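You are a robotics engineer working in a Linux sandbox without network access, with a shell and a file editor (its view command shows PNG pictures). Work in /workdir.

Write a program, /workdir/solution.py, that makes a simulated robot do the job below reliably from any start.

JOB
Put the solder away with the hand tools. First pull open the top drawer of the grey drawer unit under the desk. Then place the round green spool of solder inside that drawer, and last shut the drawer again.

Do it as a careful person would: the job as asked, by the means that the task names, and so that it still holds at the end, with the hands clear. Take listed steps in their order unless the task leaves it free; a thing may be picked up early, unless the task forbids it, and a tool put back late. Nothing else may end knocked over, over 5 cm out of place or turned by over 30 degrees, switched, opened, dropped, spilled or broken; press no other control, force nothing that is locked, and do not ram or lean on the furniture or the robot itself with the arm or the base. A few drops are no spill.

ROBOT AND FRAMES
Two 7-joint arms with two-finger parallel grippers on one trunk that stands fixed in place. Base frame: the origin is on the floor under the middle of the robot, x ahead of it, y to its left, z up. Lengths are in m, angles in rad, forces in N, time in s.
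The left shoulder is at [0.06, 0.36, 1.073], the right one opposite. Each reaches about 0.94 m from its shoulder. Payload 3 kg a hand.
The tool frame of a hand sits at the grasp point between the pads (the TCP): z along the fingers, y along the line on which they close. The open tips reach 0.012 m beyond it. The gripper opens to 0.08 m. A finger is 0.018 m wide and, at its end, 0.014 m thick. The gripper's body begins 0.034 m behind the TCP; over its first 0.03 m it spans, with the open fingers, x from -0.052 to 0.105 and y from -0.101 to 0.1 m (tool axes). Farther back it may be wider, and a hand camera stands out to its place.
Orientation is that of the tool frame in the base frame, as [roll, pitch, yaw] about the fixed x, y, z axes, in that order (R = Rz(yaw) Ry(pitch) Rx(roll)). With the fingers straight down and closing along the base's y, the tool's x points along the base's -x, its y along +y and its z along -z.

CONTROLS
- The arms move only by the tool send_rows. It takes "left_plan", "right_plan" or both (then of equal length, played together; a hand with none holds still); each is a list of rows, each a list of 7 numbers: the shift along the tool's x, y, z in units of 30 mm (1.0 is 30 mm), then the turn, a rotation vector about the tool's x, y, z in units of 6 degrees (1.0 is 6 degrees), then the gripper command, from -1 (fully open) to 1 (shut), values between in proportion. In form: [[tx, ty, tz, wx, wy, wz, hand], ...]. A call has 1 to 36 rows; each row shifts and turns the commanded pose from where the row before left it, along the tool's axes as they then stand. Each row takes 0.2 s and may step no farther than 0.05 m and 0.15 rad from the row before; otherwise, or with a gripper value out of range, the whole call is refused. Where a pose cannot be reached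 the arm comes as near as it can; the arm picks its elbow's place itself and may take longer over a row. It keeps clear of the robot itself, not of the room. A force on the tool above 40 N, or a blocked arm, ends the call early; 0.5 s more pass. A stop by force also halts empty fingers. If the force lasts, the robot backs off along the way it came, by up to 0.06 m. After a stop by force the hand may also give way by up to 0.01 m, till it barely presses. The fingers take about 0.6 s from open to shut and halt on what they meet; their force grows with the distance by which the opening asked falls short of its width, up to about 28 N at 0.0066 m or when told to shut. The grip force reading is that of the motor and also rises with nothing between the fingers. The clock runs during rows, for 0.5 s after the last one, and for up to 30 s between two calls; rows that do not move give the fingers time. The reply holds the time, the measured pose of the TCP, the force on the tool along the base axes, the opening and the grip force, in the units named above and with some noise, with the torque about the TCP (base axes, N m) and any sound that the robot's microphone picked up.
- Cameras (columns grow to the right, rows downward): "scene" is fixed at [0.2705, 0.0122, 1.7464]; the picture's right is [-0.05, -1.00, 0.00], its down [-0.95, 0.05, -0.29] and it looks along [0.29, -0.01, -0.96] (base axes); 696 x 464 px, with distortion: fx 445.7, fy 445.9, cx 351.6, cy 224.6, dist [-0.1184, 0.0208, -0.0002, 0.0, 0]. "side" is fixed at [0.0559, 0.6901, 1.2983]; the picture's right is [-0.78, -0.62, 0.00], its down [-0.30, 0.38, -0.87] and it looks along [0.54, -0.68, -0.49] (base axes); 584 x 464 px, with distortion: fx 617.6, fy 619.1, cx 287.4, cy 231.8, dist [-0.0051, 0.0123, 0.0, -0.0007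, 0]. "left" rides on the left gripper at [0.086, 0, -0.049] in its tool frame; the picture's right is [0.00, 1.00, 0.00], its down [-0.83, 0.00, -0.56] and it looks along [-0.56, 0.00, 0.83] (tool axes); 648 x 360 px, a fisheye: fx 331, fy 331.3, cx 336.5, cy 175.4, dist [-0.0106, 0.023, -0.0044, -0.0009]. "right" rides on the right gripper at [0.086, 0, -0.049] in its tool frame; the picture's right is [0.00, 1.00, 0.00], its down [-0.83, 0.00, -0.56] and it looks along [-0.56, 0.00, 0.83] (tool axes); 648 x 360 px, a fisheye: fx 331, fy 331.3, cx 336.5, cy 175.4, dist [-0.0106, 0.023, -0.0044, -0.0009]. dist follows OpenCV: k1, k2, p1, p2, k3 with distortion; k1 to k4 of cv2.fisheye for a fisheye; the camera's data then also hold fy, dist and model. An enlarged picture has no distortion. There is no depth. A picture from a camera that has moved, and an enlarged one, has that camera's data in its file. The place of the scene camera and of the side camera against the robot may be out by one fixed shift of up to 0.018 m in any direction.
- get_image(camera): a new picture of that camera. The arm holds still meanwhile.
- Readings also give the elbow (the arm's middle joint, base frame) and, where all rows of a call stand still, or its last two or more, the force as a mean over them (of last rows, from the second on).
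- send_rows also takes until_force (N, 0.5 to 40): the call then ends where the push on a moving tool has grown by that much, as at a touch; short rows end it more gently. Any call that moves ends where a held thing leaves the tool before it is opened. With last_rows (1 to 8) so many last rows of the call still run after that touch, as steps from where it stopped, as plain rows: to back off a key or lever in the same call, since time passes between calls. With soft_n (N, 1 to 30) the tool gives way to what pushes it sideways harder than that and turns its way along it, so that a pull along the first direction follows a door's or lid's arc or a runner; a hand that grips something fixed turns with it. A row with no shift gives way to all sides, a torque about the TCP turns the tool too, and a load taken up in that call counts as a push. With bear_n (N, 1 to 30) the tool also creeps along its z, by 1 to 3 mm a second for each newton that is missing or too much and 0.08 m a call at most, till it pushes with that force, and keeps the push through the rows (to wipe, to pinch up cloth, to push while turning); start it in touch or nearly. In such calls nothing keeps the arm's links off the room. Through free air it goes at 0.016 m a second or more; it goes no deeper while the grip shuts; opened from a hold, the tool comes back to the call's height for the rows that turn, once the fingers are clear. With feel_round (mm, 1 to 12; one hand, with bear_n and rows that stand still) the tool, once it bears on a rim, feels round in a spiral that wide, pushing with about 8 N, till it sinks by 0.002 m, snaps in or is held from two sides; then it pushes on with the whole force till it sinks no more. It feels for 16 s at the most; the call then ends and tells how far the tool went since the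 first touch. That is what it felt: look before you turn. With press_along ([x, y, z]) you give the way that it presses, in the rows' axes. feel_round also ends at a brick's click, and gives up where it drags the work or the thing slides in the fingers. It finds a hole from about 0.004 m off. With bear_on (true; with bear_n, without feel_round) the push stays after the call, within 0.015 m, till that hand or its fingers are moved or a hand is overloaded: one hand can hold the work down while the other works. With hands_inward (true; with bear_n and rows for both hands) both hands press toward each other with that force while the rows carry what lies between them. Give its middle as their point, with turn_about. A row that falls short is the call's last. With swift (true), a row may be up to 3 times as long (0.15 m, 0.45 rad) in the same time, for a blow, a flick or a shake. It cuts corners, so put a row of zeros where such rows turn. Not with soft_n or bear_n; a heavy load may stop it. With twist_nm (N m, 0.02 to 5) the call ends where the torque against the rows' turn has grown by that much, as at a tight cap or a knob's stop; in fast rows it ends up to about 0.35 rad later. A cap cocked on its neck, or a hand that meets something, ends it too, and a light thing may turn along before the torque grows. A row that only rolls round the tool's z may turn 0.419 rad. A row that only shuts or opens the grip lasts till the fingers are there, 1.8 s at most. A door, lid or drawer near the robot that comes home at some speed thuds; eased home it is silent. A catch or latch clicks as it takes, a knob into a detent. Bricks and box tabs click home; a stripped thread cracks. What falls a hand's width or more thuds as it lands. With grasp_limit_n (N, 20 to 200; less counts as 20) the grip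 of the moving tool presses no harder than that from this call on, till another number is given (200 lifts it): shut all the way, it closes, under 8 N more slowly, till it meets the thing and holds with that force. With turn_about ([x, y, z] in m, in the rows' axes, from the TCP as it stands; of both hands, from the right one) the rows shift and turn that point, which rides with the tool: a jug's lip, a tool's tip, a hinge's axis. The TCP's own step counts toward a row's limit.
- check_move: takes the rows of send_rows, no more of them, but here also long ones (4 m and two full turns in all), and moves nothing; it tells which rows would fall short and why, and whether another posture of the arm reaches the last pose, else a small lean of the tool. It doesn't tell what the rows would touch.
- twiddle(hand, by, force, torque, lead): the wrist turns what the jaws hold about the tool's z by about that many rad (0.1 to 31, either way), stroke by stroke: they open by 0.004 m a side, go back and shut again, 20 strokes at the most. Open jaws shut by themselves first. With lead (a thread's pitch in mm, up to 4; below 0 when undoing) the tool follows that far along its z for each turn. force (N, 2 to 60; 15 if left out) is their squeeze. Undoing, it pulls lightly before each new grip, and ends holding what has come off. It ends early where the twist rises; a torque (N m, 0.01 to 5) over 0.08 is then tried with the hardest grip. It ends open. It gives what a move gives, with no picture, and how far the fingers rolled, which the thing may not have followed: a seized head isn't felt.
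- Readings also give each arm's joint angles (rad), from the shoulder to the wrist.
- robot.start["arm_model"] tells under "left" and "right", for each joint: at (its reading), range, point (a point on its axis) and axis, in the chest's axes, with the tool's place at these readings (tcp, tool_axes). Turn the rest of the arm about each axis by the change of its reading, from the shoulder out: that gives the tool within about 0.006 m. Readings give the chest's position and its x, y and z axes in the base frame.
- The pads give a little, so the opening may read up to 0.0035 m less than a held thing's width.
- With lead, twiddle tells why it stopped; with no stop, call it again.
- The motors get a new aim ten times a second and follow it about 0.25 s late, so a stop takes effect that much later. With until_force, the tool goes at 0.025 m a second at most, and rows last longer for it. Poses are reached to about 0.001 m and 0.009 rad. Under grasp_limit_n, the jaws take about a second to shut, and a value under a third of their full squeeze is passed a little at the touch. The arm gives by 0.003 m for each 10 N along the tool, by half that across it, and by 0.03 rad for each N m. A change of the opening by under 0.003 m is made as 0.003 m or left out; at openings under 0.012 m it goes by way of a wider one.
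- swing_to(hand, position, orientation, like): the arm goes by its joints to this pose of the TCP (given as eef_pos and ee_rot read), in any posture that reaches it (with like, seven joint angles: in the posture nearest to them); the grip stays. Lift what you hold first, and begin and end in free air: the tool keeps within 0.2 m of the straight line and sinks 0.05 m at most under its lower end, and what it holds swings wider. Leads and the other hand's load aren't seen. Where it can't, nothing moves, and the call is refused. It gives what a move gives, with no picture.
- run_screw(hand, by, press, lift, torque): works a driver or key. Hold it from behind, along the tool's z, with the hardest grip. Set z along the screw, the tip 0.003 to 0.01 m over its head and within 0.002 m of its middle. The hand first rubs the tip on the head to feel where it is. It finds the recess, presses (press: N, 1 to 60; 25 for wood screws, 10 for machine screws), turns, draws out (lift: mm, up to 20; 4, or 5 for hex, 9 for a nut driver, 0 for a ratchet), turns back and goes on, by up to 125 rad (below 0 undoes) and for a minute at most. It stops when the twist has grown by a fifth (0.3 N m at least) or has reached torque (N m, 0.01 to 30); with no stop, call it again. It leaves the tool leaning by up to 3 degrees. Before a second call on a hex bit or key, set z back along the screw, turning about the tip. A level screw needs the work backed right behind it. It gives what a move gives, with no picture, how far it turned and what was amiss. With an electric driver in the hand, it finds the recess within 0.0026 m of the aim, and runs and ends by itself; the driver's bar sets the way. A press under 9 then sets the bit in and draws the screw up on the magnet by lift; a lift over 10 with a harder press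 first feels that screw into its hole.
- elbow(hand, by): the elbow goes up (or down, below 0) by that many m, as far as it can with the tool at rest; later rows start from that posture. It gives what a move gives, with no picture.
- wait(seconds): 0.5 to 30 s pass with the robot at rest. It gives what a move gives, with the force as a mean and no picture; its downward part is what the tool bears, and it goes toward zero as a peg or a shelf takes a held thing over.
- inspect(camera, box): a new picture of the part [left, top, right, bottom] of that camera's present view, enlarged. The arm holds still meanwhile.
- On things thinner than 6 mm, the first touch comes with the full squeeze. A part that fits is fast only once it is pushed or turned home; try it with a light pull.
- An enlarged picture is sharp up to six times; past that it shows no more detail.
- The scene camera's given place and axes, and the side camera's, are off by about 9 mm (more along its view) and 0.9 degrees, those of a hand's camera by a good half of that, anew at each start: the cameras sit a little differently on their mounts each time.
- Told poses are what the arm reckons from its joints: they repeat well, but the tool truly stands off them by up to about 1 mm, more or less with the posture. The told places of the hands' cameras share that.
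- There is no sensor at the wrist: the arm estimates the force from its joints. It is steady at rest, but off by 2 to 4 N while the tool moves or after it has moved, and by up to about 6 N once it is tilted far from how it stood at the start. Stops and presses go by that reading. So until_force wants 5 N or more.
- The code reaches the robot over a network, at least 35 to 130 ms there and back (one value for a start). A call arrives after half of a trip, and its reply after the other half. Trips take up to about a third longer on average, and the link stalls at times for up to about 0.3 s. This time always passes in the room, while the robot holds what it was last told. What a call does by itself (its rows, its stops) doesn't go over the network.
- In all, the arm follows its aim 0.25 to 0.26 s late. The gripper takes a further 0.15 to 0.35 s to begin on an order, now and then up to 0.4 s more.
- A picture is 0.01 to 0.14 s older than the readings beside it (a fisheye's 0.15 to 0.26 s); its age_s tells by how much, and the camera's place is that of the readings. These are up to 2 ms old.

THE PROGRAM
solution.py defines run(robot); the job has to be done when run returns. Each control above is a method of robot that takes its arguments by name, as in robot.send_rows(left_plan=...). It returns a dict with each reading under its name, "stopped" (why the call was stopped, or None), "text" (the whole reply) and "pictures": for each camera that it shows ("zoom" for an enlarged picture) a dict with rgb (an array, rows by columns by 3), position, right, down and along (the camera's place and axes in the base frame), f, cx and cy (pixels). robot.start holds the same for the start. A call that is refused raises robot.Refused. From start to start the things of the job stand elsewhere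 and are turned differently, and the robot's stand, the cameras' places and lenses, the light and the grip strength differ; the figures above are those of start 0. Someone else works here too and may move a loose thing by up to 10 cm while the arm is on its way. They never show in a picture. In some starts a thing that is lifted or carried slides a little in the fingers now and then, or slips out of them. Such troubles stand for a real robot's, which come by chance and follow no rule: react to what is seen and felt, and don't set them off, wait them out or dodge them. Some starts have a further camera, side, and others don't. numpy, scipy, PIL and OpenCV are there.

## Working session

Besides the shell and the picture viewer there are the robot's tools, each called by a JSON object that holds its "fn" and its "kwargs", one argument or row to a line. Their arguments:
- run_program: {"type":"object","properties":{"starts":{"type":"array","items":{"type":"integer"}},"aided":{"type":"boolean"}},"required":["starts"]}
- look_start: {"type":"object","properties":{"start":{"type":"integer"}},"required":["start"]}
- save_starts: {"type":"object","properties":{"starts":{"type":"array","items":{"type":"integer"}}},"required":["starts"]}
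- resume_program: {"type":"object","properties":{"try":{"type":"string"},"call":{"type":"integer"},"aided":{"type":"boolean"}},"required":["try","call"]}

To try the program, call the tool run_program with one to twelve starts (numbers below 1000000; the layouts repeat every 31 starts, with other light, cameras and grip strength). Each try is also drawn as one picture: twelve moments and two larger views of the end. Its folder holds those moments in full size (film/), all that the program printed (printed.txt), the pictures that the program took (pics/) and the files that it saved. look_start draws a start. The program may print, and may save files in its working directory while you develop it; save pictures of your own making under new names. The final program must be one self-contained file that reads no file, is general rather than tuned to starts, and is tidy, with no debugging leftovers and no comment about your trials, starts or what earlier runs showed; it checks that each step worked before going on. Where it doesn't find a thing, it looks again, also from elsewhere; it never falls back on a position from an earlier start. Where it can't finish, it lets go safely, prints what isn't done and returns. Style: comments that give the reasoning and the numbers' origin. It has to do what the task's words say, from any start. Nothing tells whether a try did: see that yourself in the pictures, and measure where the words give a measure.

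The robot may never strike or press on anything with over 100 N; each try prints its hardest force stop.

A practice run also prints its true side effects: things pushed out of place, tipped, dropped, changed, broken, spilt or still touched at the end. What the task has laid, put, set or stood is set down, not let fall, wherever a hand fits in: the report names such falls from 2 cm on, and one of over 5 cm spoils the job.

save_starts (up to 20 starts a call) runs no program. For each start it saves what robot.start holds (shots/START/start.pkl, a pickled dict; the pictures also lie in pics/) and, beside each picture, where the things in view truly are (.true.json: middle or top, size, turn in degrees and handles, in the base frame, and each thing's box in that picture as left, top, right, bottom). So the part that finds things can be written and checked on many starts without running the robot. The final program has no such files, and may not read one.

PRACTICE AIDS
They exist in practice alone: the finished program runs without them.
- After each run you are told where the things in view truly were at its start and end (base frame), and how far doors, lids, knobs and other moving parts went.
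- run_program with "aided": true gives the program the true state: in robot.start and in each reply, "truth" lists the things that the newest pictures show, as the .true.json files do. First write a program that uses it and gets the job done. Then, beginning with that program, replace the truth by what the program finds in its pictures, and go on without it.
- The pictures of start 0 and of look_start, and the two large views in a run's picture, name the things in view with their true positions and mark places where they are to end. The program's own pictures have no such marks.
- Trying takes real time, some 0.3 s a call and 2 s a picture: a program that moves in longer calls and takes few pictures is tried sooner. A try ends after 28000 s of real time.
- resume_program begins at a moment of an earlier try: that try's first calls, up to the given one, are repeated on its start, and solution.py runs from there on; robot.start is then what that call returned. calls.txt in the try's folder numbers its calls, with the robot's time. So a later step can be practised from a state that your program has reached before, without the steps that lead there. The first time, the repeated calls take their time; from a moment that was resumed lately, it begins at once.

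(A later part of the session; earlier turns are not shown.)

```bash
cd /workdir && sed -n 330,760p solution.py
```

```text
    window = np.ones(int(2 * UNIT_HALF_WIDTH / 0.01) | 1)
    return plane.moved(y=across[np.convolve(grey, window, "same").argmax()])


def fit_unit(view, guess):
    """The unit's place to a millimetre or two, from the dark gaps round its shut fronts, or None."""
    upright_gaps = grid([0.0], [-FRONT_HALF_WIDTH, FRONT_HALF_WIDTH], np.arange(0.10, FRONT_TOP, 0.01))
    gaps = np.vstack([upright_gaps, grid([0.0], span(0.17, 0.01), TOP_GAP - DRAWER_PITCH * np.arange(3))])
    # How much darker a pixel is than its surroundings, limited so that no single edge outvotes the gaps.
    lines = np.clip(cv2.morphologyEx(view.brightness(0.8), cv2.MORPH_BLACKHAT, np.ones((7, 7))), 0, 0.15)
    lines = blur(lines * view.clear, 1.5)

    def along(points, change):
        """A change moves the unit (x, y, yaw) and tilts the camera, which may be askew by half a degree."""
        placed = guess.moved(change[0], change[1], yaw=change[2]).to_base(points)
        return view.sample(lines, view.pivot + Rotation.from_rotvec([*change[3:], 0.0]).apply(placed - view.pivot))

    def match(change):
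        return along(gaps, change).sum()

    change = max(grid(span(0.04, 0.004), span(0.048, 0.004), span(0.08, 0.02), [0.0], [0.0]), key=match)
    for _ in range(3):    # a simplex in five dimensions may stall short of the top
        change = climb(match, change, [0.002, 0.002, 0.01, 0.01, 0.01])
    # Both upright gaps have to stand out from the plain steel 12 mm beside them for most of their length.
    clear = along(upright_gaps, change) > 1.5 * along(upright_gaps * [1, 0.935, 1], change)
    return guess.moved(change[0], change[1], yaw=change[2]) if clear.reshape(2, -1).mean(1).min() > 0.5 else None


def measure_pull(view, unit):
    """How far the top drawer stands out, seen from above, or None if that's under the desk's edge.

    The top of its front is a light band, with the black inside right behind it.
    """
    pulls, across = np.arange(0.07, 0.43, 0.001), span(0.15, 0.01)
    image = view.brightness(0.8)

    def beside_edge(offset):
        points = unit.to_base(grid(FRONT_THICKNESS - pulls + offset, across, [FRONT_TOP]))
        return np.where(view.shows(points), view.sample(image, points), np.nan).reshape(len(pulls), -1)

    # Parts of the edge that the picture doesn't show count as no step.
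    step = np.median(np.nan_to_num(beside_edge(-0.002) - beside_edge(0.002)), axis=1)
    # Steel is four times as bright as the inside or more; half of that step, on the log scale, will do.
    return pulls[step.argmax()] if step.max() > 0.6 else None


def measure_ajar(shut_view, view, unit):
    """How much farther out the top drawer stands than in an earlier picture from the same place, or None."""
    # The part of the front against which the handle shows.
    patch = grid([0.0], span(0.08, 0.002), BAR_HEIGHT + np.arange(-0.06, 0.02, 0.002))
    before, image = shut_view.sample(shut_view.brightness(1.0), unit.to_base(patch)), view.brightness(1.0)
    pulls = np.arange(-0.005, 0.08, 0.0005)
    likeness = [np.corrcoef(before, view.sample(image, unit.to_base(patch - [pull, 0, 0])))[0, 1] for pull in pulls]
    return pulls[np.argmax(likeness)] if max(likeness) > 0.6 else None


# ---------------------------------------------------------------- finding free room

class Surface:
    """A map of a level surface that tells how far each place on it is from anything that lies there."""

    CELL = 0.002

    def __init__(self, view, unit, low, high, height, grain):
        """The map covers unit-frame x and y from low to high. The bare surface's own pattern and
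        the camera's noise may be grain times as steep as its calmest quarter."""
        self.low = np.array(low)
        xs, ys = (np.arange(first, last, self.CELL) for first, last in zip(low, high))
        self.places = grid(xs, ys, [height])
        points = unit.to_base(self.places)
        # Things are told by their outlines, since some tools are as black as the drawer's lining.
        # The root evens out the grain between dark and bright parts.
        smooth = np.sqrt(blur(view.rgb, 1.3) + 8)
        slope = view.sample(np.linalg.norm(np.gradient(smooth, axis=(0, 1)), axis=(0, 3)), points)
        seen = view.shows(points)
        edges = (slope > grain * np.percentile(slope[seen], 25)).reshape(len(xs), -1)
        pieces, _ = label(edges, np.ones((3, 3)))
        edges = edges & (np.bincount(pieces.ravel())[pieces] > 8)    # smaller specks are grain or scratches
        # The largest patch is the surface itself; the others are the insides of things.
        patches, _ = label(~edges & seen.reshape(edges.shape))
        bare = patches == np.bincount(patches.ravel(), patches.ravel() > 0).argmax()
        self.distance = distance_transform_edt(np.pad(bare & (patches > 0), 1))[1:-1, 1:-1] * self.CELL

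    def room(self, places):
        cells = (places[..., :2] - self.low) / self.CELL
        return map_coordinates(self.distance, [cells[..., 0], cells[..., 1]], order=1)


# ---------------------------------------------------------------- the arms

FULLY_OPEN = 0.080
ROW_TIME, ROW_SHIFT, ROW_TURN = 0.2, 0.030, np.radians(6)    # the units of send_rows
ROWS_A_CALL = 36
BRISK, STEADY, SLIDING = 0.20, 0.10, 0.07   # top speeds in m/s: free air, with a load, with the drawer
GENTLE, CREEP = 0.02, 0.01                  # toward a touch: a stop acts 0.25 s late, so 5 or 2.5 mm on
TURN_SPEED = 0.6                            # rad/s; a row allows 0.75
TRAVEL_HEIGHT = 0.83                        # the fingertips pass 0.04 over the spool on the desk
TURNING_HEIGHT = 0.95                       # a swing sinks by 0.05 at most, and the hand reaches 0.11 aside
STRAIGHT_ELBOW = 0.47                       # joint 4's angle at which the arm is longest
JOINT_ROOM = 0.08                           # rad to spare in each joint, as the arm's model is a little out
FLIPPED = 1.6                               # joint 5 is past a quarter turn: the wrist bends the other way


def upright(yaw, lean=0.0):
    """Tool axes with the fingers down and the camera behind them, looking along yaw.

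    A lean swings the fingertips forward, toward yaw, about their closing line.
    """
    return Rotation.from_euler("zyz", [0.0, np.pi - lean, yaw]).as_matrix()


class Chain:
    """An arm's kinematics from the model that the robot tells. Works on many postures at once."""

    def __init__(self, start, name):
        model = start["arm_model"][name]
        chest, axes = np.array(start["chest position"]), np.array(start["chest axes"])
        self.home = np.array(model["at"])
        self.low, self.high = np.array(model["range"]).T
        self.points = chest + np.array(model["point"]) @ axes
        self.joint_axes = unit_vector(np.array(model["axis"]) @ axes)
        self.tcp = chest + np.array(model["tcp"]) @ axes
        self.tool = (np.array(model["tool_axes"]) @ axes).T
        self.shoulder = self.points[0]

    def forward(self, postures):
        """The TCP, the tool's axes, and a point and the axis of each joint."""
        turn, shift = np.tile(np.eye(3), (len(postures), 1, 1)), np.zeros((len(postures), 3))
        points, axes = [], []
        for point, axis, angles in zip(self.points, self.joint_axes, (postures - self.home).T):
            points.append(turn @ point + shift)
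            axes.append(turn @ axis)
            turn = turn @ Rotation.from_rotvec(angles[:, None] * axis).as_matrix()
            shift = points[-1] - turn @ point
        return turn @ self.tcp + shift, turn @ self.tool, np.stack(points, 1), np.stack(axes, 1)

    def solve(self, postures, tcp, tool, rounds=60):
        """Damped least squares from the postures toward a pose: the new postures and how easy they are.

        Ease is the least room that any joint has left, in rad, or below zero
        by the miss where the pose isn't reached.
        """
        lever = 0.3    # weighs a rad of turn against a m of shift
        for _ in range(rounds):
            at, turned, points, axes = self.forward(postures)
            error = np.hstack([tcp - at, lever * Rotation.from_matrix(tool @ turned.swapaxes(1, 2)).as_rotvec()])
            miss = np.linalg.norm(error, axis=1)
            if miss.max() < 2e-4:
                break
            jacobian = np.concatenate([np.cross(axes, at[:, None] - points), lever * axes], 2)
            # Joints near a limit are made reluctant, as the arm's own controller makes them.
            free = np.clip(np.minimum(postures - self.low, self.high - postures) / 0.25, 0.05, 1)[..., None]
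            damping = (1e-4 + 0.02 * miss)[:, None, None] * np.eye(6)
            pull = np.linalg.solve(jacobian.swapaxes(1, 2) @ (free * jacobian) + damping, error[..., None])
            step = ((free * jacobian) @ pull)[..., 0]
            step *= np.minimum(1, 0.4 / (np.abs(step).max(1, keepdims=True) + 1e-9))
            postures = np.clip(postures + step, self.low, self.high)
        room = np.minimum(postures - self.low, self.high - postures).min(1)
        return postures, np.where(miss < 1e-3, np.minimum(room, postures[:, 3] - STRAIGHT_ELBOW), -miss)

    def ease(self, tcps, tools):
        """How easily each pose is reached in the home kind of posture: elbow up, wrist not flipped."""
        tcps, tools = np.reshape(tcps, (-1, 3)), np.reshape(tools, (-1, 3, 3))
        best = np.full(len(tcps), -np.inf)
        for roll in (-2.8, -1.0, 0.8):    # the last joint's range, covered in three tries
            seeds = np.tile(np.append(self.home[:6], roll), (len(tcps), 1))
            postures, ease = self.solve(seeds, tcps, tools)
            best = np.maximum(best, np.where(np.abs(postures[:, 4]) < FLIPPED, ease, -1.0))
        return best

    def cramped(self, posture, poses):
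        """At how many poses of a path the last joint is near an end of its travel."""
        postures, count = np.array([posture]), 0
        for tcp, tool in poses:
            postures, _ = self.solve(postures, tcp, tool, rounds=8)
            count += not self.low[6] + 0.2 < postures[0, 6] < self.high[6] - 0.2
        return count


class Hand:
    """Moves one arm and takes its camera's pictures."""

    def __init__(self, robot, name):
        self.robot, self.name = robot, name
        self.chain = Chain(robot.start, name)
        self.asked_opening = FULLY_OPEN
        self.held = 0.0    # the width of what is in the fingers
        self.parked = False
        self.read(robot.start)
        self.mount = None
        self.first_view = self.view_of(robot.start["pictures"][name])

    def read(self, reply):
        self.tcp = np.array(reply[self.name + "_eef_pos"])
        self.tool = Rotation.from_euler("xyz", reply[self.name + "_ee_rot"]).as_matrix()
        self.posture = np.array(reply[self.name + "_joint angles"])
        self.opening = reply[self.name + "_width"]
        self.stopped = reply["stopped"] or ""

    def view_of(self, picture):
        if self.mount is None and self.opening > 0.07:    # wide fingers give the best scale
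            self.mount = find_mount(View(picture), self.tcp, self.tool, self.opening)
        return hand_view(picture, self.tcp, self.tool, self.opening, self.mount)

    def look(self):
        return self.view_of(self.robot.get_image(camera=self.name)["pictures"][self.name])

    def bearing(self, point):
        """The yaw at which a point lies from the shoulder."""
        dx, dy, _ = point - self.chain.shoulder
        return np.arctan2(dy, dx)

    def shortfall(self, tcp, tool):
        """How far a pose has to be drawn toward the shoulder to be in reach; below zero if it is too near."""
        backs = span(0.2, 0.002)
        ease = self.chain.ease(tcp - np.outer(backs, heading(self.bearing(tcp))), [tool] * len(backs))
        return min(backs[ease > JOINT_ROOM], key=abs, default=np.inf)

    def drawn_in(self, tcp, tool):
        """The pose itself if it is in reach, or else the nearest on its bearing that is."""
        return tcp - min(self.shortfall(tcp, tool), 0.2) * heading(self.bearing(tcp)), tool

    def path(self, poses, speed):
        """Poses a row apart along straight legs. Each leg eases in and out, so its corners aren't cut
        and nothing in the drawer is set rolling."""
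        def leg(start, start_tool, end, turn):
            seconds = max(np.linalg.norm(end - start) / speed, np.linalg.norm(turn) / TURN_SPEED)
            rows = int(np.ceil(seconds / ROW_TIME)) + (seconds > ROW_TIME) + (seconds == 0)
            pace = np.minimum(np.minimum(np.arange(1, rows + 1), np.arange(rows, 0, -1)), 2) / 2
            return [(start + (end - start) * share, start_tool @ Rotation.from_rotvec(turn * share).as_matrix())
                    for share in np.cumsum(pace) / pace.sum()]

        path = [(self.tcp, self.tool)]
        for end, end_tool in poses:
            turn = Rotation.from_matrix(path[-1][1].T @ end_tool).as_rotvec()
            angle = np.linalg.norm(turn)
            ways = [leg(*path[-1], end, turn)]
            if angle > 1.0:    # the wrist may run out of travel on the short way round
                ways.append(leg(*path[-1], end, turn * (1 - 2 * np.pi / angle)))
                ways.sort(key=lambda way: self.chain.cramped(self.posture, path + way))
            path += ways[0]
        return path[1:]

    def plan(self, path):
        """The argument of send_rows that leads from the present pose through the path."""
        grip = float(1 - 2 * self.asked_opening / FULLY_OPEN)
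        rows = [[*(tool.T @ (end - start) / ROW_SHIFT).tolist(),
                 *(Rotation.from_matrix(tool.T @ end_tool).as_rotvec() / ROW_TURN).tolist(), grip]
                for (start, tool), (end, end_tool) in zip([(self.tcp, self.tool), *path], path)]
        return {self.name + "_plan": rows}

    def is_at(self, tcp, tool):
        # Several times the 1 mm and 0.009 rad to which poses are reached.
        return (np.linalg.norm(tcp - self.tcp) < 0.005
                and Rotation.from_matrix(self.tool.T @ tool).magnitude() < 0.04)

    def follow(self, path, **options):
        """Sends a path in as many calls as it takes, but no farther once the hand is off it."""
        self.parked = False
        for first in range(0, len(path), ROWS_A_CALL):
            part = path[first:first + ROWS_A_CALL]
            self.read(self.robot.send_rows(**self.plan(part), **options))
            if self.opening < self.held - 0.003:    # about what the pads give
                self.confirm_hold()
            if self.stopped or not self.is_at(*part[-1]):
                break

    def confirm_hold(self):
        """The fingers have come closer. Empty ones shut all the way within 0.6 s."""
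        self.opening = self.held = self.robot.wait(seconds=0.6)[self.name + "_width"]
        if self.held < 0.005:
            self.held = 0.0
            raise Dropped(f"the {self.name} hand lost its hold")

    def can_follow(self, *poses):
        """Asks the robot, which also knows its own body's shape."""
        return "fall short" not in self.robot.check_move(**self.plan(poses))["text"]

    def glide(self, *poses, speed=BRISK):
        """Goes through the poses, and makes sure that it got to the last."""
        self.follow(self.path(poses, speed))
        if "held thing left" in self.stopped:    # the robot may tell of a loss a move later than the fingers do
            self.follow(self.path(poses, speed))
        # Only a small remainder is safe to make good in a straight line.
        if not (self.stopped or self.is_at(*poses[-1])) and np.linalg.norm(poses[-1][0] - self.tcp) < 0.02:
            self.follow(self.path(poses[-1:], speed))
        if not self.is_at(*poses[-1]):
            raise Blocked(f"the {self.name} hand fell short of its aim ({self.stopped or 'out of reach'})")

    def shift(self, by):
        self.glide((self.tcp + by, self.tool), speed=STEADY)

    def feel(self, tcp, force, speed=GENTLE):
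        """Goes slowly toward a place till the push has grown by force. Tells whether it ended early."""
        self.follow(self.path([(tcp, self.tool)], speed), until_force=force)
        return bool(self.stopped)

    def swing(self, tcp, tool, posture):
        self.parked = False
        self.read(self.robot.swing_to(hand=self.name, position=tcp.tolist(), like=posture.tolist(),
                                      orientation=Rotation.from_matrix(tool).as_euler("xyz").tolist()))
        if not self.is_at(tcp, tool):
            raise Blocked(f"the {self.name} arm could not change its posture ({self.stopped})")

    def rise(self, height):
        """Straight up, as far as the wrist's travel allows. The rest is a turn of the whole arm about the
        shoulder, which asks nothing of the wrist, but also carries the hand a little outward."""
        with suppress(Blocked):
            self.shift(UP * max(height - self.tcp[2], 0.0))
        if self.tcp[2] < DESK_TOP:
            raise Blocked(f"the {self.name} hand is stuck below the desk's top")
        if self.tcp[2] < height - 0.01:
            arm = self.tcp - self.chain.shoulder
            angle = (height - self.tcp[2]) / np.linalg.norm(arm[:2])
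            turn = Rotation.from_rotvec(angle * unit_vector(np.cross(arm, UP))).as_matrix()
            self.glide((self.chain.shoulder + turn @ arm, turn @ self.tool), speed=STEADY)

    def unflip(self):
        """A leaning hand may pass a straight wrist and come out flipped or at the end of a joint's travel;
        only a swing undoes that. Tells whether there was need."""
        wrist_room = np.minimum(self.posture - self.chain.low, self.chain.high - self.posture)[4:].min()
        if abs(self.posture[4]) < FLIPPED and wrist_room > JOINT_ROOM:
            return False
        self.rise(TURNING_HEIGHT)
        yaw = self.bearing(self.tcp)
        middle_reach = self.chain.shoulder + 0.6 * heading(yaw)
        self.swing(np.append(middle_reach[:2], TURNING_HEIGHT), upright(yaw), self.chain.home)
        return True

    def travel(self, tcp, tool):
        """Straight up to a free height, across, and straight down."""
        def go():
            here, there = (np.append(place[:2], max(place[2], TRAVEL_HEIGHT)) for place in (self.tcp, tcp))
            self.glide((here, self.tool), (there, tool), (tcp, tool))

        self.unflip()
        try:
            go()
        except Blocked:
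            if not self.unflip():
                raise
            go()

    def set_opening(self, opening, **options):
        self.held = 0.0
        if opening != self.asked_opening:
            self.asked_opening = opening
            self.follow([(self.tcp, self.tool)] * 2, **options)

    def grip(self, least, most, squeeze):
        """Shuts the fingers and tells whether they have met something of that width."""
        self.set_opening(0.0, grasp_limit_n=squeeze)
        self.held = self.opening if least < self.opening < most else 0.0
        return self.held > 0


# ---------------------------------------------------------------- reaching the handle

FIRST_PULL = 0.16     # by the handle: about as far as the wrist can come back before it meets the robot's stand
FULL_PULL = 0.37      # of the runners' 0.415, so the drawer never hits their stop
LAST_PUSH = 0.12      # what is left for the handle when shutting: an upright hand still clears the desk's edge
LANE = -0.245         # unit-frame x where the hand goes up and down, clear of the handle after the first pull


def bar(unit, pull):
    return unit.to_base([-BAR_STANDOFF - pull, 0.0, BAR_HEIGHT])


def stand_clearance(tcps, tools, points):
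    """From the wrist, as three balls of 0.06 radius, to the plate that carries the arms.

    The plate's front edge is at x = 0.16, from 0.68 to 0.74 high (triangulated).
    """
    balls = np.stack([tcps - 0.25 * tools[..., 2], points[:, 4], (points[:, 3] + 3 * points[:, 4]) / 4], 1)
    ahead, aside = balls[..., 0] - 0.16, np.abs(balls[..., 2] - 0.71) - 0.03
    return np.hypot(np.maximum(ahead, 0), np.maximum(aside, 0)).min(1) - 0.06


def plan_handle_grips(unit, hands):
    """Ways to pinch the bar from above and below, best first: (hand, tool axes, posture at the turning place).

    The handle is low and may be at the very end of an arm's reach, and there
    only a flipped wrist gets the fingers level enough. So many postures are
    tried along the whole way. Above 35 degrees of pitch the gripper's body
    would meet the unit's top edge.
    """
    pitch, yaw, roll, _ = np.radians(grid([15, 20, 25, 30, 35], span(24, 8), [90, -90], range(10))).T
    level = Rotation.from_euler("zyx", np.stack([roll, np.pi / 2 + pitch, 0 * pitch], 1))
    about_closing_line = Rotation.from_rotvec(np.outer(yaw, [0, 1, 0]))
    tools = unit.axes @ (level * about_closing_line).as_matrix()
    way = [[x, 0, BAR_HEIGHT] for x in np.linspace(-BAR_STANDOFF, LANE, 8)]
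    way += [[LANE, 0, z] for z in np.linspace(BAR_HEIGHT, TURNING_HEIGHT, 10)[1:]]
    random, plans = np.random.default_rng(0), []
    for hand in hands:
        chain = hand.chain
        # Ten seeds a pose, with the elbow up and the upper arm forward; the wrist is anywhere.
        postures = random.uniform(chain.low, chain.high, (len(tools), 7))
        postures[:, :4] = random.uniform([-0.8, 1.0, -0.5, 0.8], [0.8, 1.6, 0.5, 1.8], (len(tools), 4))
        score = np.full(len(tools), 0.3)    # more room than 0.3 rad, or 4 cm to the stand, is of no further use
        for number, tcp in enumerate(unit.to_base(way)):
            postures, ease = chain.solve(postures, tcp, tools, rounds=10 if number else 80)
            clearance = stand_clearance(*chain.forward(postures)[:3])
            score = np.minimum(score, np.minimum(ease, 8 * clearance))
        # Of those with room to spare, the one squarest to the bar and midway in pitch.
        taste = 0.05 * (np.abs(pitch - np.radians(25)) + np.abs(yaw))
        plans += [(score[k] - taste[k], hand, tools[k], postures[k]) for k in np.flatnonzero(score > 0)]
    return [plan[1:] for plan in sorted(plans, key=lambda plan: -plan[0])]


# ---------------------------------------------------------------- taking and setting down the spool

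GRIP_DEPTH = 0.005          # of the TCP under the spool's top, which puts the upper flange on the pads
RELEASE_OPENING = 0.062     # 5 mm a side over the spool
CENTRED = 0.005             # off the spool's middle by less than this, the pads' flats still meet its full width
# How far short of the middle a fully stretched arm may grip. The pads' far corners, 0.012 beyond the TCP,
# then meet the rim 23 degrees from its widest; at a steeper angle they would squeeze the spool away.
MOST_SHORT = 0.022
# Corners in the tool's x and y: the gripper's body, and the narrower camera and housing on either side of it.
HAND_OUTLINE = np.vstack([grid([-0.032, 0.032], [-0.101, 0.101], [0.0]), grid([-0.052, 0.105], [-0.03, 0.03], [0.0])])
FINGER_OUTLINE = grid(span(0.009, 0.009), np.array([-1, 1]) * (RELEASE_OPENING / 2 + 0.014), [0.0])


def plan_set_down(unit, pull, floor, hands):
    """The hand, TCP and tool axes that leave most room round the spool, the fingers and the gripper's body.
    None if there is no room.

    The body is 0.2 m long and goes in between the walls, so the hand's yaw
    decides which patches of the floor it can serve.
    """
    places = floor.places[floor.room(floor.places) > SPOOL_RADIUS]
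    if not len(places):
```

```bash
cd /workdir && sed -n 760,1160p solution.py
```

```text
    if not len(places):
        return None
    tcps, tools, margins = [], [], []
    for yaw in np.radians(np.arange(0, 360, 10)):
        x, y, _ = (places[:, None] + HAND_OUTLINE @ upright(yaw).T).T
        margin = np.min([floor.room(places) - SPOOL_RADIUS,
                         floor.room(places[:, None] + FINGER_OUTLINE @ upright(yaw).T).min(1),
                         INSIDE_HALF_WIDTH - np.abs(y).max(0),
                         x.min(0) - (INSIDE_FRONT - pull),
                         -OVERHANG - 0.03 - x.max(0)], axis=0)    # the wrist passes the desk's edge, and is wider
        tcps.append(unit.to_base([*places[margin.argmax(), :2], DRAWER_FLOOR + SPOOL_HEIGHT - GRIP_DEPTH]))
        tools.append(upright(unit.yaw + yaw))
        margins.append(margin.max() - 0.0005 * (1 - np.cos(yaw)))    # of two alike, the one that faces the unit
    # 0.3 rad of room in every joint is worth as much as 12 mm round the hand; more of either adds nothing.
    scores = np.array([np.minimum(np.minimum(margins, 0.04 * hand.chain.ease(tcps, tools)), 0.012) for hand in hands])
    # The first hand is taken unless the other does clearly better.
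    which, best = np.unravel_index((scores - 0.003 * np.arange(len(hands))[:, None]).argmax(), scores.shape)
    return (hands[which], tcps[best], tools[best]) if scores[which, best] > 0 else None


def grasp_pose(top, yaw, lean):
    """A leaning hand has its camera on the upper side. It grips higher if its body, which begins
    0.034 behind the TCP and stands out 0.052 below it, would come within 5 mm of the desk."""
    lowest = top[2] - SPOOL_HEIGHT + 0.005 + 0.052 * np.sin(lean) - 0.034 * np.cos(lean)
    tcp = np.append(top[:2], max(top[2] - GRIP_DEPTH, lowest))
    return tcp, upright(yaw + np.pi, -lean) if lean else upright(yaw)


def grasp_shortfall(hand, top, lean):
    """By how much a hand fails to reach the spool with a centimetre to spare."""
    yaw = hand.bearing(top)
    return hand.shortfall(*grasp_pose(top + 0.01 * heading(yaw), yaw, lean))


def plan_stopover(unit, desk, top, fetcher, lean, placer):
    """The bare place on the desk nearest the spool that one hand reaches leaning and the other upright."""
    def in_reach(hand, place, lean, spare):
        yaw = hand.bearing(place)
        return hand.chain.ease(*grasp_pose(place + spare * heading(yaw), yaw, lean))[0] > 2 * JOINT_ROOM

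    # 0.05 of room holds the open fingers. Every 53rd cell gives places about 15 mm apart.
    places = unit.to_base(desk.places[desk.room(desk.places) > 0.05][::53] + UP * SPOOL_HEIGHT)
    for place in sorted(places, key=lambda place: np.linalg.norm(place - top)):
        if in_reach(placer, place, 0.0, 0.02) and in_reach(fetcher, place, lean, 0.0):
            return place
    raise Unfinished("the desk has no bare place in reach")


# ---------------------------------------------------------------- the job

HANDLE_OPENING = 0.036    # 12 mm over and under the bar, and still narrow enough for the gap behind it
FINGERTIP = 0.012         # beyond the TCP
TAKE_UP = 0.006           # the slow end of a move onto the drawer; its place is known to half of that
SHUT = 0.003              # what the pictures can tell from quite shut
CARRY_LIFT = 0.025        # over the desk, which clears a cable or a board
HOVER = 0.045             # from here the camera sees the whole spool, and the fingertips are still well over it
TOUCH, BUMP = 6, 10       # N; the force reading itself wanders by up to 4 N in a move


class Job:
    def __init__(self, robot):
        self.robot = robot
        self.hands = [Hand(robot, "left"), Hand(robot, "right")]    # the one at work comes first
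        self.unit = None
        self.pull = 0.0            # how far the drawer stands out
        self.survey = None         # the hand, its pose and its picture of the shut fronts
        self.drawer_view = None    # the latest picture into the drawer
        self.handle_grip = None
        self.taken_from = None     # the pose in which the spool was gripped
        self.twists = itertools.cycle([0.0, 0.7, -0.7])
        self.twist = next(self.twists)    # of the upright grip about the round spool

    # ---- sharing the room between the arms

    def park(self, hand):
        """High up and to its own side, where it is out of the other's way and clear of all furniture."""
        if not hand.parked:
            hand.travel(hand.chain.shoulder * [0, 1.2, 0] + [0.40, 0.0, 1.02], upright(0.0))
            hand.parked = True

    def use(self, hand):
        self.hands.sort(key=lambda other: other is not hand)
        self.park(self.hands[1])
        return hand

    def handiest(self, *poses):
        """The hand at work if it reaches all the poses, or else the one that comes nearer to that."""
        tcps, tools = map(np.array, zip(*poses))

        def fitness(hand):
            # From 0.2 beyond the robot's middle, an arm may meet the parked one.
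            own_side = 0.2 + tcps[:, 1] * np.sign(hand.chain.shoulder[1])
            return min(JOINT_ROOM, hand.chain.ease(tcps, tools).min(), own_side.min())

        return self.use(max(self.hands, key=fitness))

    def look_from(self, tcp, tool):
        """A picture from a pose, or from as near to it as a hand gets."""
        hand = self.handiest((tcp, tool))
        with suppress(Blocked):
            hand.travel(*hand.drawn_in(tcp, tool))
        hand.set_opening(FULLY_OPEN)
        return hand.look()

    # ---- seeing the drawer

    def locate_unit(self):
        """Guesses from all pictures so far and goes for a close look; if that fails, it glances round first."""
        views, scene = [hand.first_view for hand in self.hands], View(self.robot.start["pictures"]["scene"])
        for glance in (None, -0.7, 0.7, 0.0):
            if glance is not None:
                views.append(self.look_from(0.5 * heading(glance) + UP, upright(glance)))
            guess = guess_unit(views, [scene])
            self.hands.sort(key=lambda hand: np.linalg.norm(hand.chain.shoulder - guess.origin))
            # From 0.27 before the fronts, the camera sees them all past the desk's edge.
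            views.append(self.look_from(guess.to_base([-0.27, 0.0, TRAVEL_HEIGHT]), upright(guess.yaw)))
            self.unit = fit_unit(views[-1], guess)
            if self.unit is not None:
                hand = self.hands[0]
                self.survey = hand, (hand.tcp, hand.tool), views[-1]
                return
        raise Unfinished("the drawer unit was not found")

    def look_at_fronts(self):
        hand, pose, shut_view = self.survey
        self.use(hand).travel(*pose)
        hand.set_opening(FULLY_OPEN)
        return measure_ajar(shut_view, hand.look(), self.unit)

    def look_into_drawer(self, pull):
        """From over the front. The farther out it is, the more steeply the camera looks down on the floor."""
        share = np.interp(pull, [FIRST_PULL, FULL_PULL], [0, 1])
        tcp = self.unit.to_base([0.07 * share - pull, 0.0, TRAVEL_HEIGHT - 0.05 * share])
        self.drawer_view = self.look_from(tcp, upright(self.unit.yaw, -0.2 * share))
        return measure_pull(self.drawer_view, self.unit)

    def see_drawer(self):
        """Measures the pull, looking first where the front should be and then everywhere else."""
        for expected in (self.pull, FIRST_PULL, 0.0, FULL_PULL):
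            hidden_by_desk = expected < OVERHANG + INSIDE_FRONT
            pull = self.look_at_fronts() if hidden_by_desk else self.look_into_drawer(expected)
            if pull is not None:
                self.pull = pull
                return
        raise Unfinished("the pictures don't show how far the drawer is out")

    # ---- moving the drawer

    @contextmanager
    def before_handle(self, opening):
        """Brings a hand down the lane to face the handle, and takes it out the same way whatever happens there."""
        turning, lane = self.unit.to_base([[LANE, 0.0, TURNING_HEIGHT], [LANE, 0.0, BAR_HEIGHT]])
        grips = [self.handle_grip] if self.handle_grip else plan_handle_grips(self.unit, self.hands)[:6]
        for hand, tool, posture in grips:
            self.use(hand).travel(turning, upright(hand.bearing(turning)))
            usual = turning, hand.tool, hand.posture
            hand.set_opening(opening)
            with suppress(self.robot.Refused):
                hand.swing(turning, tool, posture)
                if hand.can_follow((lane, tool), (bar(self.unit, 0.002), tool), (lane, tool), (turning, tool)):
                    break
                hand.swing(*usual)
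        else:
            raise Unfinished("no arm reaches the handle")
        self.handle_grip = hand, tool, posture
        hand.glide((lane, tool))
        try:
            with suppress(Blocked, Dropped):    # the look that follows tells what is left to do
                yield hand, tool
        finally:
            hand.set_opening(opening)
            hand.glide((lane, tool), speed=STEADY)
            hand.glide((turning, tool))
            hand.swing(*usual)

    def pull_handle(self):
        with self.before_handle(HANDLE_OPENING) as (hand, tool):
            hand.glide((bar(self.unit, self.pull + 0.03), tool))
            hand.feel(bar(self.unit, self.pull), BUMP)
            # The lightest squeeze is plenty for the runners, and doesn't wrench a bar that sits off the middle.
            if hand.grip(BAR_THICKNESS - 0.004, BAR_THICKNESS + 0.004, 20):
                hand.glide((bar(self.unit, FIRST_PULL), tool), speed=SLIDING)
                self.pull = FIRST_PULL

    def push_handle(self):
        """With shut fingers on the bar, and the last 2 cm by feel, so the drawer is eased home."""
        with self.before_handle(0.0) as (hand, tool):
            def on_bar(pull):
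                return bar(self.unit, pull) - tool[:, 2] * (FINGERTIP + BAR_THICKNESS / 2), tool

            hand.glide(on_bar(self.pull + 0.015), speed=STEADY)
            if self.pull > 0.03:
                hand.glide(on_bar(self.pull - TAKE_UP), speed=GENTLE)
                hand.glide(on_bar(0.02), speed=SLIDING)
            hand.feel(on_bar(-0.008)[0], 2 * TOUCH, CREEP)    # twice a touch overcomes the runners and the catch
            self.pull = 0.0

    def slide_drawer(self, goal):
        """Moves the drawer from above, with shut fingers behind or before the top of its front.

        A hand on the handle would back into the robot's stand before the drawer is open.
        """
        def at_front(pull, height=FRONT_TOP - 0.008):
            # Near the desk the hand leans back, to keep its wrist off the edge.
            lean = np.radians(np.interp(pull, [FIRST_PULL, FULL_PULL], [15, 0]))
            return self.unit.to_base([touching - pull, 0.0, height]), upright(self.unit.yaw, lean)

        way = np.sign(goal - self.pull)
        touching = FRONT_THICKNESS + 0.009 if way > 0 else -FINGERTIP    # a finger is 0.018 wide
        beside = self.pull - way * 0.015
        hand = self.handiest(at_front(beside), at_front(goal))
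        hand.set_opening(0.0)
        with suppress(Blocked):    # the look that follows tells what is left to do
            hand.travel(*at_front(beside, FRONT_TOP + 0.03))
            if not hand.feel(at_front(beside)[0], BUMP):
                # Met at sliding speed, the drawer's mass would give the fingers a blow.
                hand.glide(at_front(self.pull + way * TAKE_UP), speed=GENTLE)
                hand.glide(at_front(goal), speed=SLIDING)
                hand.glide(at_front(goal - way * 0.015))
                self.pull = goal

    def open_drawer(self):
        self.locate_unit()
        for _ in range(6):
            if self.pull < FIRST_PULL - 0.02:    # the fingers don't fit in between the desk and the front yet
                self.pull_handle()
            else:
                self.slide_drawer(FULL_PULL)
            self.see_drawer()
            if self.pull > FULL_PULL - 0.02:
                return
        raise Unfinished("the drawer doesn't come open")

    def shut_drawer(self):
        for _ in range(6):
            if self.pull > FIRST_PULL:
                self.slide_drawer(LAST_PUSH)
            else:
                self.push_handle()
            self.see_drawer()
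            if self.pull < SHUT:
                return
        raise Unfinished("the drawer doesn't shut")

    # ---- seeing the spool

    def spool_on_desk(self, view):
        """Searches as much of the desk as the arms could reach, and more."""
        places = grid(np.arange(-OVERHANG - 0.015, 0.6, 0.004), span(0.8, 0.004), [DESK_TOP + SPOOL_HEIGHT])
        return find_spool(view, self.unit.to_base(places))

    def locate_spool(self):
        """Looks over the desk's edge, first above the unit and then to either side; a look covers some 0.6 m."""
        for along_desk in (-0.05, -0.25, 0.25, 0.55):
            view = self.look_from(self.unit.to_base([-0.04, along_desk, TURNING_HEIGHT]), upright(self.unit.yaw, 0.1))
            top = self.spool_on_desk(view)
            if top is not None:
                return top, view
        raise Unfinished("the spool was not found")

    def green_in_drawer(self):
        """The area that is green within the drawer's walls. It tells of the spool however that lies."""
        view, step = self.drawer_view, 0.002
        places = grid(np.arange(-self.pull, 0.05, step), span(INSIDE_HALF_WIDTH, step), [DRAWER_FLOOR + SPOOL_HEIGHT])
        places = self.unit.to_base(places)
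        return (view.sample(greenness(view), places) * view.shows(places)).sum() * step ** 2

    def find_room(self, top):
        """The hand that is to set the spool down, and its pose. The one nearer the spool is preferred."""
        hands = sorted(self.hands, key=lambda hand: np.linalg.norm(hand.chain.shoulder - top))
        for grain in (3.0, 4.0, 5.5):    # the lining is plain, but a dark picture is grainy
            floor = Surface(self.drawer_view, self.unit, (INSIDE_FRONT - self.pull, -INSIDE_HALF_WIDTH),
                            (-OVERHANG, INSIDE_HALF_WIDTH), DRAWER_FLOOR + 0.004, grain)    # at the tools' mid height
            plan = plan_set_down(self.unit, self.pull, floor, hands)
            if plan is not None:
                return plan
        raise Unfinished("no hand reaches a free patch of the drawer")

    # ---- moving the spool

    def pick(self, hand, top, lean, most_short=CENTRED):
        """Grips the spool across its flanges and lifts it. Tells whether that came about.

        Someone may move the spool meanwhile, so the hand only goes down once a
        picture from right above shows it between the fingers.
        """
        yaw = hand.bearing(top) + (0.0 if lean else self.twist)
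        self.use(hand).set_opening(FULLY_OPEN)
        tcp, tool = hand.drawn_in(*grasp_pose(top, yaw, lean))
        hand.travel(tcp - tool[:, 2] * 0.12, tool)    # a wide view, in case it has been moved
        for _ in range(4):
            top = self.spool_on_desk(hand.look())
            if top is None:
                return False
            tcp, tool = hand.drawn_in(*grasp_pose(top, yaw, lean))
            short = np.linalg.norm((top - tcp)[:2])
            if short > most_short:
                return False
            if hand.is_at(tcp - tool[:, 2] * HOVER, tool):
                break
            hand.glide((tcp - tool[:, 2] * HOVER, tool), speed=STEADY)
        else:
            return False
        if hand.feel(tcp, BUMP):
            self.twist = next(self.twists)    # a finger came down on something; next time they go elsewhere
        elif hand.grip(1.5 * SPOOL_RADIUS, 2 * SPOOL_RADIUS + 0.004, 200):
            self.taken_from = hand.tcp, tool
            # Held off its middle, the spool would swing down if it were lifted, so then it only skims the desk.
            hand.shift(UP * (CARRY_LIFT if short < CENTRED else 0.002))
            return True
        hand.set_opening(FULLY_OPEN)
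        hand.shift(-tool[:, 2] * HOVER)
        return False

    def set_down(self, hand, tcp):
        """Opens the fingers only once the spool stands, which may be early or late if it has slid in them."""
        # A touch that comes early may be only the reading's wander, so it is tried again more firmly. The
        # spool can't have slid by more than its own height; a touch above that is the hand's.
        for force, early in ((TOUCH, 0.005), (BUMP, SPOOL_HEIGHT)):
            # The aim is deep enough for the fingertips themselves to touch.
            if hand.feel(tcp - UP * 0.015, force) and hand.tcp[2] < tcp[2] + early:
                break
        else:
            raise Blocked("the spool didn't come to stand")
        hand.set_opening(RELEASE_OPENING)
        hand.shift(-hand.tool[:, 2] * HOVER)

    def put_back(self):
        """If a move has failed with the spool in hand, it goes back to where it stood."""
        hand = self.hands[0]
        if hand.held:
            tcp, tool = self.taken_from
            with suppress(Dropped):
                hand.travel(tcp + UP * CARRY_LIFT, tool)
                self.set_down(hand, tcp)

    def fetch(self, top, view, placer):
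        """Brings the spool nearer. A leaning hand reaches up to 0.09 farther, but doesn't fit into the drawer."""
        options = [(max(grasp_shortfall(hand, top, lean), 0.0), lean, hand is not placer, hand)
                   for hand in self.hands for lean in np.radians([15, 25, 35, 45])]
        short, lean, _, hand = min(options, key=lambda option: option[:3])
        if short > MOST_SHORT + 0.02:    # a centimetre was to spare, and a look from afar may be out by another
            raise Unfinished("the spool is out of reach")
        # The desk's wood grain is about twice as strong as what the drawer's lining shows.
        desk = Surface(view, self.unit, (-OVERHANG, -0.28), (0.2, 0.28), DESK_TOP, 6.5)
        stopover = plan_stopover(self.unit, desk, top, hand, lean, placer)
        # A grip off the middle is the last resort, for a spool that no lean quite reaches.
        if self.pick(hand, top, lean, MOST_SHORT if short else CENTRED):
            tcp, tool = grasp_pose(stopover, hand.bearing(stopover), lean)
            hand.glide((np.append(tcp[:2], hand.tcp[2]), tool), speed=STEADY)
            self.set_down(hand, tcp)

    def carry_spool(self):
        """One leg of the spool's way: into the drawer if an upright hand reaches it, or else nearer."""
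        top, view = self.locate_spool()
        hand, spot, tool = self.find_room(top)
        if grasp_shortfall(hand, top, 0.0) > 0:
            self.fetch(top, view, hand)
        elif self.pick(hand, top, 0.0):
            # It leaves the desk in line with its place, so it is never over the floor.
            edge = self.unit.to_base([-OVERHANG + 0.03, self.unit.from_base(spot)[1], hand.tcp[2]])
            # The gripper's body is still above the walls at 0.10; from there on it goes by feel.
            hand.glide(hand.drawn_in(edge, tool), (np.append(spot[:2], edge[2]), tool), (spot + UP * 0.10, tool),
                       speed=STEADY)
            self.set_down(hand, spot)

    def stow_spool(self):
        green_before = self.green_in_drawer()
        for _ in range(10):
            with suppress(Blocked, Dropped):    # the next round finds the spool anew, wherever it has come to lie
                self.carry_spool()
            self.put_back()
            self.see_drawer()
            if self.green_in_drawer() > green_before + 0.0003:    # what the two rims show, edge on
                return
        raise Unfinished("the spool didn't get into the drawer")

    def clear_hands(self):
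        for hand in self.hands:
            self.park(hand)


def run(robot):
    job = Job(robot)
    steps = [("open the top drawer", job.open_drawer), ("put the spool in it", job.stow_spool),
             ("shut the drawer", job.shut_drawer), ("take the hands away", job.clear_hands)]
    for number, (_, step) in enumerate(steps):
        try:
            step()
        except (Unfinished, robot.Refused) as reason:
            with suppress(Unfinished, robot.Refused):
                job.put_back()
            print(f"Not done: {'; '.join(name for name, _ in steps[number:])}. Reason: {reason}.")
            return
    print("Done: the spool is in the top drawer, and the drawer is shut.")
```

{"fn": "run_program", "kwargs": {
  "starts": [600,601,602,603,604,605,606,607,608,609,610,611]
}}

```text
start 600: the program ran to its end; ended at 165 s after 69 calls; force stops 0; side effects: none; picture: runs/034_start600/film.png
truly, at the start (base frame, m): top drawer unit drawer middle [0.905, -0.03, 0.523], slid to 0.0 (shut 0.0, open 0.415); solder spool middle [0.733, -0.291, 0.763], turned 4.0 degrees
truly, at the end (base frame, m): top drawer unit drawer middle [0.905, -0.03, 0.523], slid to -0.0 (shut 0.0, open 0.415); solder spool middle [0.916, -0.085, 0.495], turned -17.0 degrees
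truly, parts that move: top drawer unit drawer slides from 0 (shut) to 415 (open) mm: 0 at the start, 0 to 372.1 on the way, -0 at the end; second drawer unit drawer slides from 0 (shut) to 415 (open) mm: 0 at the start, 0 to 0 on the way, 0 at the end; third drawer unit drawer slides from 0 (shut) to 415 (open) mm: 0 at the start, 0 to 0 on the way, 0 at the end
Done: the spool is in the top drawer, and the drawer is shut.

start 601: the program ran to its end; ended at 233 s after 96 calls; force stops 0; side effects: none; picture: runs/034_start601/film.png
truly, at the start (base frame, m): top drawer unit drawer middle [0.661, 0.548, 0.523], slid to 0.0 (shut 0.0, open 0.415); solder spool middle [0.807, 0.334, 0.763], turned -22.0 degrees; flight pack middle [0.637, 0.757, 0.768], turned 139.0 degrees; flight pack middle [0.774, 0.583, 0.768], turned -31.0 degrees; blue pack minus lead middle [0.564, 0.809, 0.761]; blue pack plus lead middle [0.568, 0.816, 0.761]; blue pack plug middle [0.511, 0.839, 0.754], turned 69.0 degrees
truly, at the end (base frame, m): top drawer unit drawer middle [0.661, 0.548, 0.523], slid to -0.0 (shut 0.0, open 0.415); solder spool middle [0.705, 0.517, 0.495], turned 10.0 degrees
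truly, parts that move: top drawer unit drawer slides from 0 (shut) to 415 (open) mm: 0 at the start, 0 to 372.5 on the way, -0 at the end; second drawer unit drawer slides from 0 (shut) to 415 (open) mm: 0 at the start, 0 to 0 on the way, 0 at the end; third drawer unit drawer slides from 0 (shut) to 415 (open) mm: 0 at the start, 0 to 0 on the way, 0 at the end; thrust stand throttle turns from 0 (shut) to 180 (open) degrees: 0 at the start, 0 to 0 on the way, 0 at the end
Done: the spool is in the top drawer, and the drawer is shut.

start 602: the program ran to its end; ended at 157 s after 69 calls; force stops 0; side effects: none; picture: runs/034_start602/film.png
truly, at the start (base frame, m): top drawer unit drawer middle [0.855, -0.08, 0.523], slid to 0.0 (shut 0.0, open 0.415); solder spool middle [0.743, -0.128, 0.763], turned -61.0 degrees
truly, at the end (base frame, m): top drawer unit drawer middle [0.855, -0.08, 0.523], slid to -0.0 (shut 0.0, open 0.415); solder spool middle [0.862, -0.136, 0.495], turned -91.0 degrees
truly, parts that move: top drawer unit drawer slides from 0 (shut) to 415 (open) mm: 0 at the start, 0 to 371.4 on the way, -0 at the end; second drawer unit drawer slides from 0 (shut) to 415 (open) mm: 0 at the start, 0 to 0 on the way, 0 at the end; third drawer unit drawer slides from 0 (shut) to 415 (open) mm: 0 at the start, 0 to 0 on the way, 0 at the end
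Done: the spool is in the top drawer, and the drawer is shut.

start 603: the program ran to its end; ended at 195 s after 85 calls; force stops 0; side effects: none; picture: runs/034_start603/film.png
truly, at the start (base frame, m): top drawer unit drawer middle [0.905, -0.03, 0.523], slid to 0.0 (shut 0.0, open 0.415); solder spool middle [0.841, -0.22, 0.763], turned -78.0 degrees
truly, at the end (base frame, m): top drawer unit drawer middle [0.905, -0.03, 0.523], slid to -0.0 (shut 0.0, open 0.415); solder spool middle [0.918, -0.085, 0.495], turned -94.0 degrees
truly, parts that move: top drawer unit drawer slides from 0 (shut) to 415 (open) mm: 0 at the start, 0 to 373 on the way, -0 at the end; second drawer unit drawer slides from 0 (shut) to 415 (open) mm: 0 at the start, 0 to 0 on the way, 0 at the end; third drawer unit drawer slides from 0 (shut) to 415 (open) mm: 0 at the start, 0 to 0 on the way, 0 at the end; thrust stand throttle turns from 0 (shut) to 180 (open) degrees: 0 at the start, 0 to 0 on the way, 0 at the end
Done: the spool is in the top drawer, and the drawer is shut.

start 604: the program ran to its end; ended at 157 s after 70 calls; force stops 0; side effects: none; picture: runs/034_start604/film.png
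truly, at the start (base frame, m): top drawer unit drawer middle [0.855, -0.03, 0.523], slid to 0.0 (shut 0.0, open 0.415); solder spool middle [0.842, -0.319, 0.763], turned 18.0 degrees
truly, at the end (base frame, m): top drawer unit drawer middle [0.855, -0.03, 0.523], slid to -0.0 (shut 0.0, open 0.415); solder spool middle [0.863, -0.084, 0.495], turned 8.0 degrees
truly, parts that move: top drawer unit drawer slides from 0 (shut) to 415 (open) mm: 0 at the start, 0 to 369.9 on the way, -0 at the end; second drawer unit drawer slides from 0 (shut) to 415 (open) mm: 0 at the start, 0 to 0 on the way, 0 at the end; third drawer unit drawer slides from 0 (shut) to 415 (open) mm: 0 at the start, 0 to 0 on the way, 0 at the end; thrust stand throttle turns from 0 (shut) to 180 (open) degrees: 0 at the start, 0 to 0 on the way, 0 at the end
Done: the spool is in the top drawer, and the drawer is shut.

start 605: the program ran to its end; ended at 160 s after 69 calls; force stops 0; side effects: none; picture: runs/034_start605/film.png
truly, at the start (base frame, m): top drawer unit drawer middle [0.855, -0.08, 0.523], slid to 0.0 (shut 0.0, open 0.415); solder spool middle [0.718, -0.107, 0.763], turned -168.0 degrees; blue pack plug middle [0.955, 0.232, 0.754], turned 24.0 degrees; blue pack minus lead middle [0.971, 0.174, 0.761]
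truly, at the end (base frame, m): top drawer unit drawer middle [0.855, -0.08, 0.523], slid to -0.0 (shut 0.0, open 0.415); solder spool middle [0.866, -0.132, 0.495], turned 161.0 degrees
truly, parts that move: top drawer unit drawer slides from 0 (shut) to 415 (open) mm: 0 at the start, 0 to 370.1 on the way, -0 at the end; second drawer unit drawer slides from 0 (shut) to 415 (open) mm: 0 at the start, 0 to 0 on the way, 0 at the end; third drawer unit drawer slides from 0 (shut) to 415 (open) mm: 0 at the start, 0 to 0 on the way, 0 at the end
Done: the spool is in the top drawer, and the drawer is shut.

start 606: the program ran to its end; ended at 262 s after 112 calls; force stops 1, the hardest at 40 N; side effects: none; picture: runs/034_start606/film.png
truly, at the start (base frame, m): top drawer unit drawer middle [0.855, 0.02, 0.523], slid to 0.0 (shut 0.0, open 0.415); solder spool middle [0.852, -0.052, 0.763], turned 44.0 degrees
truly, at the end (base frame, m): top drawer unit drawer middle [0.855, 0.02, 0.523], slid to -0.0 (shut 0.0, open 0.415); solder spool middle [0.869, -0.031, 0.495], turned 56.0 degrees
truly, parts that move: top drawer unit drawer slides from 0 (shut) to 415 (open) mm: 0 at the start, 0 to 373.5 on the way, -0 at the end; second drawer unit drawer slides from 0 (shut) to 415 (open) mm: 0 at the start, 0 to 0 on the way, 0 at the end; third drawer unit drawer slides from 0 (shut) to 415 (open) mm: 0 at the start, 0 to 0 on the way, 0 at the end
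Done: the spool is in the top drawer, and the drawer is shut.

start 607: the program ran to its end; ended at 158 s after 69 calls; force stops 1, the hardest at 40 N; side effects: none; picture: runs/034_start607/film.png
truly, at the start (base frame, m): top drawer unit drawer middle [0.855, -0.03, 0.523], slid to 0.0 (shut 0.0, open 0.415); solder spool middle [0.702, -0.179, 0.763], turned 98.0 degrees
truly, at the end (base frame, m): top drawer unit drawer middle [0.855, -0.03, 0.523], slid to -0.0 (shut 0.0, open 0.415); solder spool middle [0.866, -0.083, 0.495], turned 72.0 degrees
truly, parts that move: top drawer unit drawer slides from 0 (shut) to 415 (open) mm: 0 at the start, 0 to 370.7 on the way, -0 at the end; second drawer unit drawer slides from 0 (shut) to 415 (open) mm: 0 at the start, 0 to 0 on the way, 0 at the end; third drawer unit drawer slides from 0 (shut) to 415 (open) mm: 0 at the start, 0 to 0 on the way, 0 at the end
Done: the spool is in the top drawer, and the drawer is shut.

start 608: the program ran to its end; ended at 249 s after 109 calls; force stops 0; side effects: none; picture: runs/034_start608/film.png
truly, at the start (base frame, m): top drawer unit drawer middle [0.905, -0.03, 0.523], slid to 0.0 (shut 0.0, open 0.415); solder spool middle [0.842, -0.013, 0.763], turned -166.0 degrees
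truly, at the end (base frame, m): top drawer unit drawer middle [0.905, -0.03, 0.523], slid to -0.0 (shut 0.0, open 0.415); solder spool middle [0.92, -0.082, 0.495], turned 158.0 degrees
truly, parts that move: top drawer unit drawer slides from 0 (shut) to 415 (open) mm: 0 at the start, 0 to 372.6 on the way, -0 at the end; second drawer unit drawer slides from 0 (shut) to 415 (open) mm: 0 at the start, 0 to 0 on the way, 0 at the end; third drawer unit drawer slides from 0 (shut) to 415 (open) mm: 0 at the start, 0 to 0 on the way, 0 at the end
Done: the spool is in the top drawer, and the drawer is shut.

start 609: the program ran to its end; ended at 163 s after 73 calls; force stops 0; side effects: none; picture: runs/034_start609/film.png
truly, at the start (base frame, m): top drawer unit drawer middle [0.905, -0.03, 0.523], slid to 0.0 (shut 0.0, open 0.415); solder spool middle [0.786, -0.164, 0.763], turned 96.0 degrees
truly, at the end (base frame, m): top drawer unit drawer middle [0.905, -0.03, 0.523], slid to -0.0 (shut 0.0, open 0.415); solder spool middle [0.916, -0.083, 0.495], turned 68.0 degrees
truly, parts that move: top drawer unit drawer slides from 0 (shut) to 415 (open) mm: 0 at the start, 0 to 371.6 on the way, -0 at the end; second drawer unit drawer slides from 0 (shut) to 415 (open) mm: 0 at the start, 0 to 0 on the way, 0 at the end; third drawer unit drawer slides from 0 (shut) to 415 (open) mm: 0 at the start, 0 to 0 on the way, 0 at the end
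Done: the spool is in the top drawer, and the drawer is shut.

start 610: the program ran to its end; ended at 209 s after 87 calls; force stops 0; side effects: none; picture: runs/034_start610/film.png
truly, at the start (base frame, m): top drawer unit drawer middle [0.905, 0.02, 0.523], slid to 0.0 (shut 0.0, open 0.415); solder spool middle [0.85, -0.265, 0.763], turned 14.0 degrees
truly, at the end (base frame, m): top drawer unit drawer middle [0.905, 0.02, 0.523], slid to -0.0 (shut 0.0, open 0.415); solder spool middle [0.919, -0.032, 0.495], turned -3.0 degrees
truly, parts that move: top drawer unit drawer slides from 0 (shut) to 415 (open) mm: 0 at the start, 0 to 372.8 on the way, -0 at the end; second drawer unit drawer slides from 0 (shut) to 415 (open) mm: 0 at the start, 0 to 0 on the way, 0 at the end; third drawer unit drawer slides from 0 (shut) to 415 (open) mm: 0 at the start, 0 to 0 on the way, 0 at the end; thrust stand throttle turns from 0 (shut) to 180 (open) degrees: 0 at the start, 0 to 0 on the way, 0 at the end
Done: the spool is in the top drawer, and the drawer is shut.

start 611: the program ran to its end; ended at 165 s after 73 calls; force stops 0; side effects: none; picture: runs/034_start611/film.png
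truly, at the start (base frame, m): top drawer unit drawer middle [0.855, -0.03, 0.523], slid to 0.0 (shut 0.0, open 0.415); solder spool middle [0.844, -0.318, 0.763], turned 104.0 degrees
truly, at the end (base frame, m): top drawer unit drawer middle [0.855, -0.03, 0.523], slid to -0.0 (shut 0.0, open 0.415); solder spool middle [0.871, -0.084, 0.495], turned 90.0 degrees
truly, parts that move: top drawer unit drawer slides from 0 (shut) to 415 (open) mm: 0 at the start, 0 to 372.9 on the way, -0 at the end; second drawer unit drawer slides from 0 (shut) to 415 (open) mm: 0 at the start, 0 to 0 on the way, 0 at the end; third drawer unit drawer slides from 0 (shut) to 415 (open) mm: 0 at the start, 0 to 0 on the way, 0 at the end; thrust stand throttle turns from 0 (shut) to 180 (open) degrees: 0 at the start, 0 to 0 on the way, 0 at the end
Done: the spool is in the top drawer, and the drawer is shut.
```

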